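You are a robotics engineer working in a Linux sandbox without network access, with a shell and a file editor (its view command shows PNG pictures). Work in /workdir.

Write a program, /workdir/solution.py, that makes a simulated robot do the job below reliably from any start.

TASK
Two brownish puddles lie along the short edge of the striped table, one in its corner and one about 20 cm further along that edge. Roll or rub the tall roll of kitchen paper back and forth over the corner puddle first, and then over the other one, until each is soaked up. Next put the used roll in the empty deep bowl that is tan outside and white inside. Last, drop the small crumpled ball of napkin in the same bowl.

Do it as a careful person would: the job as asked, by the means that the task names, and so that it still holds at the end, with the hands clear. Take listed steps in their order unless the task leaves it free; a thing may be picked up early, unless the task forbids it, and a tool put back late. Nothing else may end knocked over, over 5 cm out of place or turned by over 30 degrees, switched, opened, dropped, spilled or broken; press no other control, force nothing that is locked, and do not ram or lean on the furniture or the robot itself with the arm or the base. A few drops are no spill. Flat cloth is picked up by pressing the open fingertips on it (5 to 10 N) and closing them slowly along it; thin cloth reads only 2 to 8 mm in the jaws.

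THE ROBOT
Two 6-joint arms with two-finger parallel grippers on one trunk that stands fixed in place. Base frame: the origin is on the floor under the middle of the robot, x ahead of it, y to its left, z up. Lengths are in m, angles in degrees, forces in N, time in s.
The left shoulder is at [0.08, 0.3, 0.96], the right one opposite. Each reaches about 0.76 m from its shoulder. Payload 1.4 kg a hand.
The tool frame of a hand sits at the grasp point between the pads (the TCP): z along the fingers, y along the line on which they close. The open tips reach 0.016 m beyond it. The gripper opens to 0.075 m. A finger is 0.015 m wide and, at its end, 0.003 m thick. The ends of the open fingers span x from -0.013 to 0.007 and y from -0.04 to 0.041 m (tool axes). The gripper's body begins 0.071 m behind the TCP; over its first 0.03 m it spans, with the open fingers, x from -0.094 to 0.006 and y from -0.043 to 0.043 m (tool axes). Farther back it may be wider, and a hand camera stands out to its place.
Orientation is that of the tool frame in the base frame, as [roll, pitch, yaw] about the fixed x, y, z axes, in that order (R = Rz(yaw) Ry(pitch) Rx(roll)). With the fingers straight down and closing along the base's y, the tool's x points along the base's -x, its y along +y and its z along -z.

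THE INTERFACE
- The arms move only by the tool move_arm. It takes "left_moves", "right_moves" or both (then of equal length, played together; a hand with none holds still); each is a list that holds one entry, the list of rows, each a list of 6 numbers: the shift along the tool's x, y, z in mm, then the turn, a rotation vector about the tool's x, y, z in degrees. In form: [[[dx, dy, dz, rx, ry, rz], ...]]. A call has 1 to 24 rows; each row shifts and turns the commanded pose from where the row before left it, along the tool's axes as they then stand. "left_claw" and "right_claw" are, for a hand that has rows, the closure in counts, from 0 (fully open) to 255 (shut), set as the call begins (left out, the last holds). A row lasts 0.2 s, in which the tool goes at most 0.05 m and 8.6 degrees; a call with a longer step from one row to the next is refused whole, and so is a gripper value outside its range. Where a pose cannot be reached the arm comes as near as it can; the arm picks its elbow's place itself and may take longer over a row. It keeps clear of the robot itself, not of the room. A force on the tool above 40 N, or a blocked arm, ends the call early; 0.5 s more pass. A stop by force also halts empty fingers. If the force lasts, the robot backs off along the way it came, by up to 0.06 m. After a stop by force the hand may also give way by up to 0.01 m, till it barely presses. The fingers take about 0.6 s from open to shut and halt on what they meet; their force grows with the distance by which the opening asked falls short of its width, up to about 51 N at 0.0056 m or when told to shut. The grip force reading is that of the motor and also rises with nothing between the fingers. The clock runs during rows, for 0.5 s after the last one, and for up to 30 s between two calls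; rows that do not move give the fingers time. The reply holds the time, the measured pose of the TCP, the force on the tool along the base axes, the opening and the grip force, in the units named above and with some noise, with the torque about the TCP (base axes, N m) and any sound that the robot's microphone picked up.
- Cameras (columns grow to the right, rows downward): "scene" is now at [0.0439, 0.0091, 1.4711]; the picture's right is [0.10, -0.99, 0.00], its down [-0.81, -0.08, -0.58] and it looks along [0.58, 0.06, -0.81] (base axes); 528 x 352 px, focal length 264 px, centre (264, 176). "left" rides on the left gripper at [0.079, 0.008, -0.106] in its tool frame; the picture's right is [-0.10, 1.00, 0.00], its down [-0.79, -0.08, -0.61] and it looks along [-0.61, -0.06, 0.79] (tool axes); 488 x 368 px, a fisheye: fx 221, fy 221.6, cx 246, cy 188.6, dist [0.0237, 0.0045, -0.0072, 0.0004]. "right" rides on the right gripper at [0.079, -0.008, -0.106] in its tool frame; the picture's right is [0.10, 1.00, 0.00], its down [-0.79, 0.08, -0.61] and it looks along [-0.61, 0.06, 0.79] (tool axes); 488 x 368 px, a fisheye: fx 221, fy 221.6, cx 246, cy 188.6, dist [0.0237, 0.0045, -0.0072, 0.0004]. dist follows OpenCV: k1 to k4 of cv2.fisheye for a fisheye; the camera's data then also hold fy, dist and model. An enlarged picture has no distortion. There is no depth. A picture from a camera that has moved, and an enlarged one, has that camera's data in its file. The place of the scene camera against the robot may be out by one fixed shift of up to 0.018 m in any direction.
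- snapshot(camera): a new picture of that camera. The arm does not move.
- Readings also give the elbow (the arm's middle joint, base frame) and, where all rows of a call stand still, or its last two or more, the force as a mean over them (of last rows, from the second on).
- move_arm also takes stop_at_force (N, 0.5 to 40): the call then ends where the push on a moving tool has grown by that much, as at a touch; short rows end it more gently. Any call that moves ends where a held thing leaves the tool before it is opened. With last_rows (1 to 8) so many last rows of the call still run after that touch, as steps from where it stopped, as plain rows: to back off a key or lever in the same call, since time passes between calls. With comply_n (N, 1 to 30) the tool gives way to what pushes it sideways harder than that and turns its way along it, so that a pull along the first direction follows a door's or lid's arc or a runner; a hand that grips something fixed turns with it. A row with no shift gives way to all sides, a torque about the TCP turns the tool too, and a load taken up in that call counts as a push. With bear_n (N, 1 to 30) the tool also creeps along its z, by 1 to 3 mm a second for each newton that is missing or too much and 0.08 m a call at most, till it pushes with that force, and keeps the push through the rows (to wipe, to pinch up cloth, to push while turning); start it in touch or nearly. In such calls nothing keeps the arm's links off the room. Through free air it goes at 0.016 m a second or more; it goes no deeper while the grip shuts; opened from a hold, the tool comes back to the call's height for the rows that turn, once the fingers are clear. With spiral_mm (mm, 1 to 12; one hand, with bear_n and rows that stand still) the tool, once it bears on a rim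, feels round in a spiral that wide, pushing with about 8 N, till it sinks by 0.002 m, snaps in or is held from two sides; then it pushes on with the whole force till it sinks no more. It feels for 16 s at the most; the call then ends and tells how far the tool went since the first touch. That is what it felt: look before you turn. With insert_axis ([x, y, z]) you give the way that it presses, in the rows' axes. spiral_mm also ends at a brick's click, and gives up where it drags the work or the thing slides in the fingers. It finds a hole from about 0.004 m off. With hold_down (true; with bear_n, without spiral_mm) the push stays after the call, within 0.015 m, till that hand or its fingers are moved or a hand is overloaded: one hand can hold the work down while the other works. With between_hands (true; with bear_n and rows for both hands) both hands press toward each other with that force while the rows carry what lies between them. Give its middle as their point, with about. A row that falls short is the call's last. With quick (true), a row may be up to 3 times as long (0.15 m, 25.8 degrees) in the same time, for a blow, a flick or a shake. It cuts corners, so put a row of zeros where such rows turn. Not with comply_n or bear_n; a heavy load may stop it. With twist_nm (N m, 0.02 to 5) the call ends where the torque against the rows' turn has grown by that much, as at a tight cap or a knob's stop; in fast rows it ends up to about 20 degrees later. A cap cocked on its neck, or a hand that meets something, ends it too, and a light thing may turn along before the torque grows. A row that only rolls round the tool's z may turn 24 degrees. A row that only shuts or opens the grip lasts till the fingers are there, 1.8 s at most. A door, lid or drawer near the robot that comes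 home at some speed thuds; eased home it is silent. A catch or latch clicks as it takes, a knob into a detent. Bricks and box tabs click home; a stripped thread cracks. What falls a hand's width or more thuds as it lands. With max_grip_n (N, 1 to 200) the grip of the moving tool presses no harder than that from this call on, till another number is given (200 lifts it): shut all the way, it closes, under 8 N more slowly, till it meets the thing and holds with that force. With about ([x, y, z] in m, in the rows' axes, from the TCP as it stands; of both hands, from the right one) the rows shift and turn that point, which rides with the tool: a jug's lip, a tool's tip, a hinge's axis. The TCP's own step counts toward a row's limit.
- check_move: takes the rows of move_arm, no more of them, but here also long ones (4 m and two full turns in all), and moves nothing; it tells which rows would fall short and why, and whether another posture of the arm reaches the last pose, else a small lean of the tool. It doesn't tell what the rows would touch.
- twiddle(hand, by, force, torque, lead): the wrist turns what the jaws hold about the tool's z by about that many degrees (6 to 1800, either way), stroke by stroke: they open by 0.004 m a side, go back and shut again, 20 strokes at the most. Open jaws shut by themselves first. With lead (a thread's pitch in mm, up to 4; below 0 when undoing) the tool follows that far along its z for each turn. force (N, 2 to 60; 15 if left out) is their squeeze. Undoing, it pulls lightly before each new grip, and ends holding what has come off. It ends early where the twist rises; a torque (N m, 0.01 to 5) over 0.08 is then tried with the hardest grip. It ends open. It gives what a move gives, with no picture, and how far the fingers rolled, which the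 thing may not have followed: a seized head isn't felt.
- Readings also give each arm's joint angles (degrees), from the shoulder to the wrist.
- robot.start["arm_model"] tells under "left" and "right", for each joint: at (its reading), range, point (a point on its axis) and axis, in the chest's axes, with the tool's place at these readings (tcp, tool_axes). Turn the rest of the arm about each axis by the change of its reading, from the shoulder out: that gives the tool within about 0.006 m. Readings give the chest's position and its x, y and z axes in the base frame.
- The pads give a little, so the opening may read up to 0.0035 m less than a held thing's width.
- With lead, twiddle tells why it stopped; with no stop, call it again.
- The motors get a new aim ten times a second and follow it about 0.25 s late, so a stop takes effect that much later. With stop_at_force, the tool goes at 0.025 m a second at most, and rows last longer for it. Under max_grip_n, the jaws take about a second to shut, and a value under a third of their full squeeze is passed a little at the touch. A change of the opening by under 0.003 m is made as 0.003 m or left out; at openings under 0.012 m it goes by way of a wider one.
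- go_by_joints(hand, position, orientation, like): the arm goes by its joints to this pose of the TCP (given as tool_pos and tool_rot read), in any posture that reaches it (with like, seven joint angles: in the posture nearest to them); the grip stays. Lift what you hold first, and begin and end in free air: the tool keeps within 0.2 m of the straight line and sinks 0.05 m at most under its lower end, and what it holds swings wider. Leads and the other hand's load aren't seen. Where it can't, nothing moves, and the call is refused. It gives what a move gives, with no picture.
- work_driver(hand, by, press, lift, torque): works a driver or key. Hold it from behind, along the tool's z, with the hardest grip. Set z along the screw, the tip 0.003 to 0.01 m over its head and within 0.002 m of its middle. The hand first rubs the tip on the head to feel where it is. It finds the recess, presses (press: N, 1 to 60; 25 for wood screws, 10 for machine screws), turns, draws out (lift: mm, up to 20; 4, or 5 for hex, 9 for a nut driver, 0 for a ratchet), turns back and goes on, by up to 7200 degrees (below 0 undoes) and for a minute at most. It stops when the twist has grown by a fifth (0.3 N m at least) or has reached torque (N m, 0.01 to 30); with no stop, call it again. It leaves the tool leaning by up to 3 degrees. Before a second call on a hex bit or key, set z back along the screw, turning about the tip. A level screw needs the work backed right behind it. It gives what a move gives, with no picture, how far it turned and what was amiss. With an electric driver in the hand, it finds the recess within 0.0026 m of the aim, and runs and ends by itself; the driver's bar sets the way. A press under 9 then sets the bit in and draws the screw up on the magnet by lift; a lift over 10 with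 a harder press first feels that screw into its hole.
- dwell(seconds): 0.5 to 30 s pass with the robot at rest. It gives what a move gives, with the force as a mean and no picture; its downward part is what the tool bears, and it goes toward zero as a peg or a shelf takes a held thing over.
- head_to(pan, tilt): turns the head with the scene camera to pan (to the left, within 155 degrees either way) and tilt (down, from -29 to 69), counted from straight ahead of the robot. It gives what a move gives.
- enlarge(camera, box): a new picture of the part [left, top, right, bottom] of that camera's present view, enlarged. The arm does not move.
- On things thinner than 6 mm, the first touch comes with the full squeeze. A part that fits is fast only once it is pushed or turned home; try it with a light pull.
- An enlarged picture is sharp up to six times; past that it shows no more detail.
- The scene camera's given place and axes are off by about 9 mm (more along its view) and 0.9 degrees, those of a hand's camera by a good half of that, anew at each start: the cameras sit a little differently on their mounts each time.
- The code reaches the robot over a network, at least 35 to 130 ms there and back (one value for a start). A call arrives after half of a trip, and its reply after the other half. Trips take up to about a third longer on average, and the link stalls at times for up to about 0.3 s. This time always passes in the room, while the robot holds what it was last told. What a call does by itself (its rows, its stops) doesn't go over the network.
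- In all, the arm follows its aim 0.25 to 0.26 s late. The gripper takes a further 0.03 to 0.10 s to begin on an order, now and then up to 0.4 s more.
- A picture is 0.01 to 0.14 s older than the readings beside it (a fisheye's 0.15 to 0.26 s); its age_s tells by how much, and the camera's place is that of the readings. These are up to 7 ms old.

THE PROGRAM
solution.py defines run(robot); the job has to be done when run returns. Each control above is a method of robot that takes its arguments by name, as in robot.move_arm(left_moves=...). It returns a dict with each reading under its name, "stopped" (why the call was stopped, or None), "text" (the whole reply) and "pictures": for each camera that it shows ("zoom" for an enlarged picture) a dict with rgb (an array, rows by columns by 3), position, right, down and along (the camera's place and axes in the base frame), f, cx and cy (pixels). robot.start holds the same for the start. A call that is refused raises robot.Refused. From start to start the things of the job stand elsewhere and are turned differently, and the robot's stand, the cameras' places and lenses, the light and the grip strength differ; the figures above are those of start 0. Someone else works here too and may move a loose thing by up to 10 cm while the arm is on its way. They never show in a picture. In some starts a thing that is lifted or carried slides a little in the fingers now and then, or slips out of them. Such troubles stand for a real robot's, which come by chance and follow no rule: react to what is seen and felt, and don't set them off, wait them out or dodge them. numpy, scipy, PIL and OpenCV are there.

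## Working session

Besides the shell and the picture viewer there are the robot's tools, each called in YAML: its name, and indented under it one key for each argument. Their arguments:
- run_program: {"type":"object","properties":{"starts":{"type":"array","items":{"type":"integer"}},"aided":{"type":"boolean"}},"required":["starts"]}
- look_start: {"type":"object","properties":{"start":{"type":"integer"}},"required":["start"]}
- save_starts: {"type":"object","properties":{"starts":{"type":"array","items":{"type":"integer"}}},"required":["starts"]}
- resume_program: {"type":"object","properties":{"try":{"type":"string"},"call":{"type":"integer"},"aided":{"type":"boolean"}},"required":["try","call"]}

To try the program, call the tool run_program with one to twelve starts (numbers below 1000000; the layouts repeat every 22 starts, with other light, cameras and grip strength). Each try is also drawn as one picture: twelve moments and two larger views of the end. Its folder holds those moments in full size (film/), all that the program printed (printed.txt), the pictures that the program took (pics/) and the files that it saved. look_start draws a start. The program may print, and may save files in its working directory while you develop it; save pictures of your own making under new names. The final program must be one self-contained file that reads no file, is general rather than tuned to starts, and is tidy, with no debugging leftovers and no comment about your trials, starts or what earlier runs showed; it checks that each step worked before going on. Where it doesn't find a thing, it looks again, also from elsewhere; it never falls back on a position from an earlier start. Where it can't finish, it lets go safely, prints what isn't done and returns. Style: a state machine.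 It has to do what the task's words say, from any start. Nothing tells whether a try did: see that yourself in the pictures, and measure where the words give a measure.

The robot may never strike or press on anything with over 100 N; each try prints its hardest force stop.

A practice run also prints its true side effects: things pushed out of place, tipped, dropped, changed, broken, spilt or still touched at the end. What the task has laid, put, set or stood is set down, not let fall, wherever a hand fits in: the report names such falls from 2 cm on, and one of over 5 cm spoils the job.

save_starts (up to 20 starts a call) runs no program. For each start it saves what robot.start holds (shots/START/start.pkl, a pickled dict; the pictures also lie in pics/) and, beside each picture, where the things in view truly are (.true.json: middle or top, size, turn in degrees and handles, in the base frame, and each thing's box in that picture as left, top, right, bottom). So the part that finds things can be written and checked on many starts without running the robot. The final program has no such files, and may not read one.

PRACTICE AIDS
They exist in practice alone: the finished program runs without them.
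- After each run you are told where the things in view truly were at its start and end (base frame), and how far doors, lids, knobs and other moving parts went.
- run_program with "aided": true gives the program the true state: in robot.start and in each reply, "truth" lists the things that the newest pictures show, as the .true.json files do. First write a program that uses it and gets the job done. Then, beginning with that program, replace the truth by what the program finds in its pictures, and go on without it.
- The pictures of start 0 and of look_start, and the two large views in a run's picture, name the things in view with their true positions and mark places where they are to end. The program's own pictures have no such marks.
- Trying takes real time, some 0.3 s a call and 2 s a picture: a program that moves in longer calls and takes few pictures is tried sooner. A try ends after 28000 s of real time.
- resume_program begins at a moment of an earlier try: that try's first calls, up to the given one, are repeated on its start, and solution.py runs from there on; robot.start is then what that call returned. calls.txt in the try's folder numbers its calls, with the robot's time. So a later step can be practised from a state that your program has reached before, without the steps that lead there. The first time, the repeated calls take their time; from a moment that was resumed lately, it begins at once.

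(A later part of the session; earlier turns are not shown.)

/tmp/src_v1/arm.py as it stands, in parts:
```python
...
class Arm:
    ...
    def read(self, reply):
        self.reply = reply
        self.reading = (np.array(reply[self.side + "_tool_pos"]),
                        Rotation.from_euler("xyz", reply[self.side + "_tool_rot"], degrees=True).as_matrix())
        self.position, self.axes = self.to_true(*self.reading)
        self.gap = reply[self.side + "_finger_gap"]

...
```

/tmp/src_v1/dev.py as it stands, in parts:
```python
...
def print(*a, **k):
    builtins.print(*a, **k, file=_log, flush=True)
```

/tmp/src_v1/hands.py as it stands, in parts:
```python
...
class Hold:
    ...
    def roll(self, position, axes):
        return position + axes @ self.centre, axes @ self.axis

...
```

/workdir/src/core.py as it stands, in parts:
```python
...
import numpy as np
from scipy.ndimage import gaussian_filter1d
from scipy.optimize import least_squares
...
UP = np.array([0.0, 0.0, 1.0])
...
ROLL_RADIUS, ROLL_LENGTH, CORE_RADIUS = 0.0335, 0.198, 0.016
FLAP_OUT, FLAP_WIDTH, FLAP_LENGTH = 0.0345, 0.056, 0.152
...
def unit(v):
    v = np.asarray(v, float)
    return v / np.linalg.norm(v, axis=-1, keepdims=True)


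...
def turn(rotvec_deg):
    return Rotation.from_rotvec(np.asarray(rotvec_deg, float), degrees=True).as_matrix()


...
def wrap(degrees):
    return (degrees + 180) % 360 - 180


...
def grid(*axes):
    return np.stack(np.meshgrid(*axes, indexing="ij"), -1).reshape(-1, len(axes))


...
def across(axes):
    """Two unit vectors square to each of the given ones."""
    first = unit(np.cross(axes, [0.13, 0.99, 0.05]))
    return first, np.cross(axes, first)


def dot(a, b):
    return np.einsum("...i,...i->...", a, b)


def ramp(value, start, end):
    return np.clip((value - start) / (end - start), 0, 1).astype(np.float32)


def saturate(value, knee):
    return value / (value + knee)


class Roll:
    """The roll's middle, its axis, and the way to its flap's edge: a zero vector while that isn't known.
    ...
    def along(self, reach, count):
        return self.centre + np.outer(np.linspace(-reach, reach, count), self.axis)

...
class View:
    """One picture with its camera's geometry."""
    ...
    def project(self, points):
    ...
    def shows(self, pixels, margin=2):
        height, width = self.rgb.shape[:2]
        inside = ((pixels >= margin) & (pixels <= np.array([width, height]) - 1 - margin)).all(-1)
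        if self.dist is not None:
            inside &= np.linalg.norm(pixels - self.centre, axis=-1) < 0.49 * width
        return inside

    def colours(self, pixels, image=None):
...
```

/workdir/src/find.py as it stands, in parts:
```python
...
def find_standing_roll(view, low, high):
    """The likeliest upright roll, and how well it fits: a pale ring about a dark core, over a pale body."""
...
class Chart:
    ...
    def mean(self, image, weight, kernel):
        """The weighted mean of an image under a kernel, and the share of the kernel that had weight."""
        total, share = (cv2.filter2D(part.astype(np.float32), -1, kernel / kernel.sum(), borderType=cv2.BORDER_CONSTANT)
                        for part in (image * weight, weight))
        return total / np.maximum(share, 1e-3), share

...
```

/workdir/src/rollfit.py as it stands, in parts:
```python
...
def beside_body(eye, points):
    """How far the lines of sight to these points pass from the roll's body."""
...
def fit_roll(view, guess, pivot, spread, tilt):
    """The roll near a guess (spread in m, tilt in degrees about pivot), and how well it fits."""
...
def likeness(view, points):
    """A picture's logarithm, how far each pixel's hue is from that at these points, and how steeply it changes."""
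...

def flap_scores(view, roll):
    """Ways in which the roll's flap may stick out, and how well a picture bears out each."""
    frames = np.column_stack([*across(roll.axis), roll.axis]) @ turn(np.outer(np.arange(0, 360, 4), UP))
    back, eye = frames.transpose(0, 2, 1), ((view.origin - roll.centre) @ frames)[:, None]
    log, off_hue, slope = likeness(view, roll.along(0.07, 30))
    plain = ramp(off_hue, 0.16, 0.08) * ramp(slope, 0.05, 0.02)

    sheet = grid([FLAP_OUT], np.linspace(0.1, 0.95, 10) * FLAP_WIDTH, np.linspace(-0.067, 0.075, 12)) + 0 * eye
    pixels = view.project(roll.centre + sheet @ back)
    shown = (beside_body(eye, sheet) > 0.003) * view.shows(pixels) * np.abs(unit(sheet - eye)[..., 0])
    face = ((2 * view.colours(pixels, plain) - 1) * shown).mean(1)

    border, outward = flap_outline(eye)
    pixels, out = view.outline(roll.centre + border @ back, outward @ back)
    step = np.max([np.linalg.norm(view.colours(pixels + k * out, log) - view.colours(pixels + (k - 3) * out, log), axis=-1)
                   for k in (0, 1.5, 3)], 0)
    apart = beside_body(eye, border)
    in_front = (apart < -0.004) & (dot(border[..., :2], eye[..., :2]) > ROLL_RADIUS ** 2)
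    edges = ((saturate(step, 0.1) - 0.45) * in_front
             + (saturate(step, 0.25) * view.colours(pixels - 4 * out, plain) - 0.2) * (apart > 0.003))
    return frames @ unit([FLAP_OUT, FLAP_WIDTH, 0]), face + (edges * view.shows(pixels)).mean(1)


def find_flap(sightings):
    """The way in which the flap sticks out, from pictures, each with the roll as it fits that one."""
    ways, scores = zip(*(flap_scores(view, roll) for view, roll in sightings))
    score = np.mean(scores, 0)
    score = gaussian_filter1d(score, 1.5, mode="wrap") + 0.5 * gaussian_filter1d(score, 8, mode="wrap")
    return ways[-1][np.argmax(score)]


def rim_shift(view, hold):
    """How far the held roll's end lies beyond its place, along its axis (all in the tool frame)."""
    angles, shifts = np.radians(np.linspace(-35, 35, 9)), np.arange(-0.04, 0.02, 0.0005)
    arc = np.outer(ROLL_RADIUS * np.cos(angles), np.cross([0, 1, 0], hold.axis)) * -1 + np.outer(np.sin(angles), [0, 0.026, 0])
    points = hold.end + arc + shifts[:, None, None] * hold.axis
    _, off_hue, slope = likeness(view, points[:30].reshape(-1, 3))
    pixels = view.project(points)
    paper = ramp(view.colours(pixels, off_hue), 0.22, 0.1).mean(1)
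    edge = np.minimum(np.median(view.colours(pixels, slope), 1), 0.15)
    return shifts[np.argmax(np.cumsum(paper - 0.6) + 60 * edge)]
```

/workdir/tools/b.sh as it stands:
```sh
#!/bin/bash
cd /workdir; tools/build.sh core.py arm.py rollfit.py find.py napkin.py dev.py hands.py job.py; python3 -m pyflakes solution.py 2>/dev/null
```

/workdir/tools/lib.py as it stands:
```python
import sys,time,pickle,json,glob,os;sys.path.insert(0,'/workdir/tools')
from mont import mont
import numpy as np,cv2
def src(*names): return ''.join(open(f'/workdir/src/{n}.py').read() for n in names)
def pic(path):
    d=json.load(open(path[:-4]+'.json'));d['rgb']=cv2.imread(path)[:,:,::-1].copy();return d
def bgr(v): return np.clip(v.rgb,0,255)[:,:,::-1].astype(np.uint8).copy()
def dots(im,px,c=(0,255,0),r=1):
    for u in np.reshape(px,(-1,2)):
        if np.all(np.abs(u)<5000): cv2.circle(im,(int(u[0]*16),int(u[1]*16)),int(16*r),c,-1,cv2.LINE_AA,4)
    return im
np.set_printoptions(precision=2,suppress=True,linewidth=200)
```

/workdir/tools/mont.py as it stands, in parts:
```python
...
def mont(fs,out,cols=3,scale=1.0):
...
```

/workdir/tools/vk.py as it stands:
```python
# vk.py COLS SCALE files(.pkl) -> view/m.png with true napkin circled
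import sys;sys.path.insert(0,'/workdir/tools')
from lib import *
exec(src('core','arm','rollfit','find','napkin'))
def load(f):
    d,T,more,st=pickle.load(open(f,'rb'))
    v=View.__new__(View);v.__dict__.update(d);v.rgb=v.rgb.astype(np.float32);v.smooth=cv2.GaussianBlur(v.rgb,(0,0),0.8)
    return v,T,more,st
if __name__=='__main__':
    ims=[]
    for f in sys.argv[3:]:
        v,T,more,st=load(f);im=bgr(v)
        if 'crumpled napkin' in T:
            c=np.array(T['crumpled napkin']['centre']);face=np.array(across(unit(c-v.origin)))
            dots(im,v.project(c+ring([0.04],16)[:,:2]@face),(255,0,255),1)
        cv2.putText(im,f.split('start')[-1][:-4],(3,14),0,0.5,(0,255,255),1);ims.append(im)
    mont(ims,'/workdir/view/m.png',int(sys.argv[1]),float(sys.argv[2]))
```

View /workdir/view/m.png

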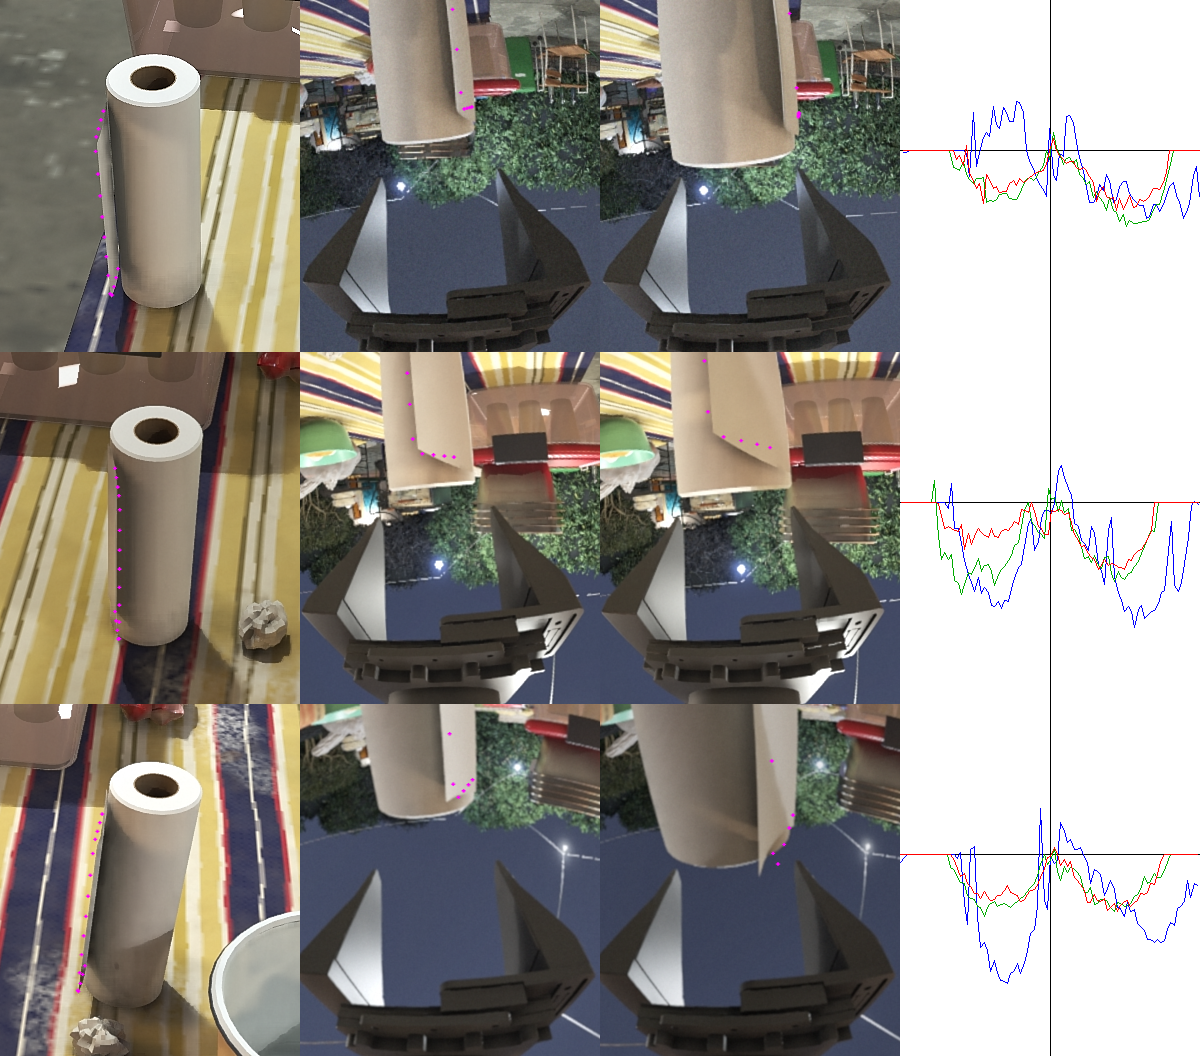

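```bash
cd /workdir/src; cat > /tmp/ed.py <<'E'
def sub(path, old, new, count=1):
    s=open(path).read(); assert old in s, (path, old[:60]); open(path,'w').write(s.replace(old,new,count))
def cut(path, start, end, new=''):
    s=open(path).read(); i=s.index(start); j=s.index(end,i) if end else len(s); open(path,'w').write(s[:i]+new+s[j:])
E
python3 - <<'E'
exec(open('/tmp/ed.py').read())
cut('rollfit.py','def flap_scores(','def rim_shift(','''def flap_scores(view, roll):
    """Ways in which the roll's flap may stick out, and how well a picture bears out each."""
    frames = np.column_stack([*across(roll.axis), roll.axis]) @ turn(np.outer(np.arange(360), UP))
    eye = ((view.origin - roll.centre) @ frames)[:, None]
    log, off_hue, slope = likeness(view, roll.along(0.07, 30))
    plain = ramp(off_hue, 0.16, 0.08) * ramp(slope, 0.05, 0.02)
    sheet = grid([FLAP_OUT], np.linspace(0.1, 1, 10) * FLAP_WIDTH, np.linspace(-0.065, 0.07, 24)) + 0 * eye
    points = roll.centre + sheet @ frames.transpose(0, 2, 1)
    pixels, apart = view.project(points), beside_body(eye, sheet)
    shown = view.shows(pixels)
    facing = np.abs(unit(sheet - eye)[..., 0])
    face = ((2 * view.colours(pixels, plain) - 1) * (apart > 0.003) * facing * shown).sum(1) / (shown.sum(1) + 20)

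    edge = np.s_[:, -24:]
    out = unit(view.project(points[edge] + 1e-3 * roll.axis) - pixels[edge])[..., ::-1] * [1.5, -1.5]
    step = view.colours(pixels[edge] + out, log).mean(2) - view.colours(pixels[edge] - out, log).mean(2)
    in_front = (shown & (apart < -0.003) & (dot(sheet[..., :2], eye[..., :2]) > ROLL_RADIUS ** 2))[edge]
    strength = np.abs((step * in_front).sum(1)) / (in_front.sum(1) + 1)
    line = (saturate(strength, 0.1) - 0.3) * in_front.sum(1) / (shown[edge].sum(1) + 2)
    return frames @ unit([FLAP_OUT, FLAP_WIDTH, 0]), maximum_filter1d(face + line, 13, mode="wrap")


def find_flap(sightings):
    """The way in which the flap sticks out, from pictures, each with the roll as it fits that one."""
    ways, scores = zip(*(flap_scores(view, roll) for view, roll in sightings))
    score = np.mean(scores, 0)
    return ways[-1][np.argmax(sum(gaussian_filter1d(score, width, mode="wrap") / width for width in (4, 30)))]


''')
sub('core.py','import gaussian_filter1d','import gaussian_filter1d, maximum_filter1d')
E
cd ..; cat > /tmp/f.py <<'E'
import sys;sys.path.insert(0,'/workdir/tools');sys.path.insert(0,'/tmp')
from vk import *
def unpack(d):
    v=View.__new__(View);v.__dict__.update(d);v.rgb=v.rgb.astype(np.float32);v.smooth=cv2.GaussianBlur(v.rgb,(0,0),0.8);return v
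LO,HI=np.array([0.32,-0.4]),np.array([0.92,0.44]);ims=[]
for d,views in pickle.load(open('/tmp/flapdata.pkl','rb')):
    if not views: continue
    use=[(unpack(v),Roll(c,a)) for tag,v,c,a,yaw in views if abs(wrap(yaw-views[0][4]))<3 and (tag!='study' or '006' in d)][:3 if '006' in d else 2]
    if '020' in d:
        v0,T,more,st=load(d+'/v001_survey.pkl');v=View(pic(sorted(glob.glob(d+'/pics/*zoom*.png'))[1]))
        g,_=find_standing_roll(v0,LO,HI);use=[(v,fit_roll(v,g,g.centre,0.015,0.7)[0])]+use
    err=lambda f:round(wrap(np.degrees(np.arctan2(f[1],f[0]))-views[0][4]+47))
    print(d[5:],err(find_flap(use)),err(find_flap(use[1:])),end='; ')
    pl=np.full((150,260,3),255,np.uint8);cv2.line(pl,(0,75),(300,75),(0,0,0));cv2.line(pl,(130,0),(130,352),(0,0,0));cv2.putText(pl,d[5:],(3,12),0,.4,(0,0,0))
    for (v,r),col in zip(use,[(255,0,0),(0,170,0),(0,0,255)]):
        w,s=flap_scores(v,r);a=wrap(np.degrees(np.arctan2(w[:,1],w[:,0]))-views[0][4]+47);o=np.argsort(a)
        cv2.polylines(pl,[np.column_stack([130+a[o]*250/360,75-s[o]*130]).astype(np.int32)],False,col)
    ims.append(pl)
mont(ims,'view/m.png',6,1.0)
E
python3 /tmp/f.py
```

```text
006_start0 5 25; 006_start1 16 -140; 006_start10 0 61; 006_start2 128 126; 006_start3 -5 -6; 006_start4 -3 -3; 006_start5 -14 -19; 006_start6 5 89; 006_start7 12 11; 006_start8 -13 -24; 006_start9 14 -134; 020_start1 12 168; 020_start10 -1 44; 020_start100 5 4; 020_start101 5 47; 020_start102 -88 -87; 020_start103 0 -1; 020_start104 -4 -5; 020_start105 160 157; 020_start12 4 4; 020_start17 0 156; 020_start21 4 3; 020_start7 7 5; 
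```

View /workdir/view/m.png

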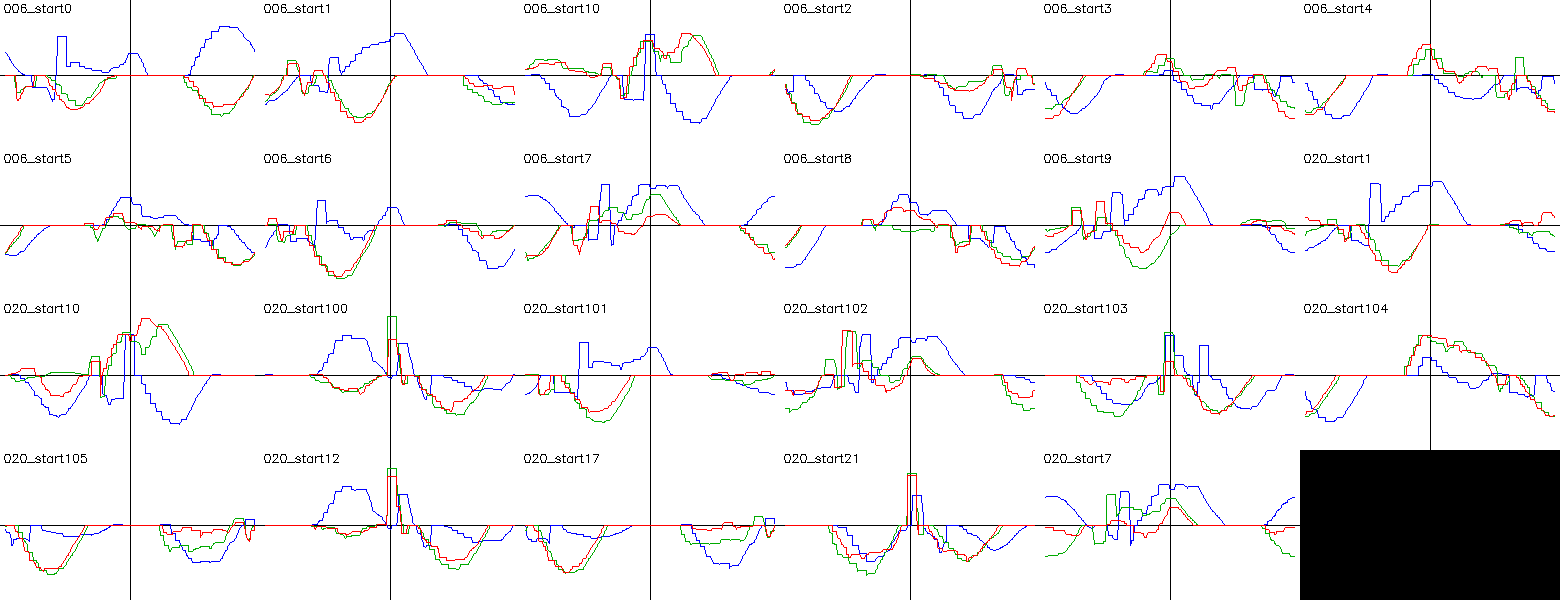

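```bash
cd /workdir/src; python3 - <<'E'
exec(open('/tmp/ed.py').read())
cut('rollfit.py','    edge = np.s_[:, -24:]','def find_flap(','''    points, pixels, shown, apart = (part[:, -24:] for part in (points, pixels, shown, apart))
    out = unit(view.project(points + 1e-3 * roll.axis) - pixels)[..., ::-1] * [1.5, -1.5]
    step = view.colours(pixels + out, log) - view.colours(pixels - out, log)
    in_front = shown & (apart < -0.004) & (dot(sheet[:, -24:, :2], eye[..., :2]) > ROLL_RADIUS ** 2)
    shading = np.abs((step.mean(2) * in_front).sum(1)) / (in_front.sum(1) + 1)
    inside = np.maximum(view.colours(pixels + 3 * out, plain), view.colours(pixels - 3 * out, plain))
    border = (saturate(np.linalg.norm(step, axis=2), 0.25) * inside - 0.3) * (apart > 0.003) * shown
    edge = ((saturate(shading, 0.1) - 0.45) * in_front.sum(1) + 0.6 * border.sum(1)) / (shown.sum(1) + 2)
    return frames @ unit([FLAP_OUT, FLAP_WIDTH, 0]), maximum_filter1d(face + edge, 13, mode="wrap")


''')
E
cd ..; python3 /tmp/f.py
```

```text
006_start0 2 -11; 006_start1 14 60; 006_start10 2 56; 006_start2 6 122; 006_start3 -2 -6; 006_start4 0 0; 006_start5 0 -1; 006_start6 1 71; 006_start7 6 7; 006_start8 -3 -3; 006_start9 4 4; 020_start1 7 61; 020_start10 0 0; 020_start100 4 4; 020_start101 1 37; 020_start102 7 7; 020_start103 0 0; 020_start104 -1 -1; 020_start105 -23 -5; 020_start12 3 3; 020_start17 -22 -3; 020_start21 3 3; 020_start7 1 1; 
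```

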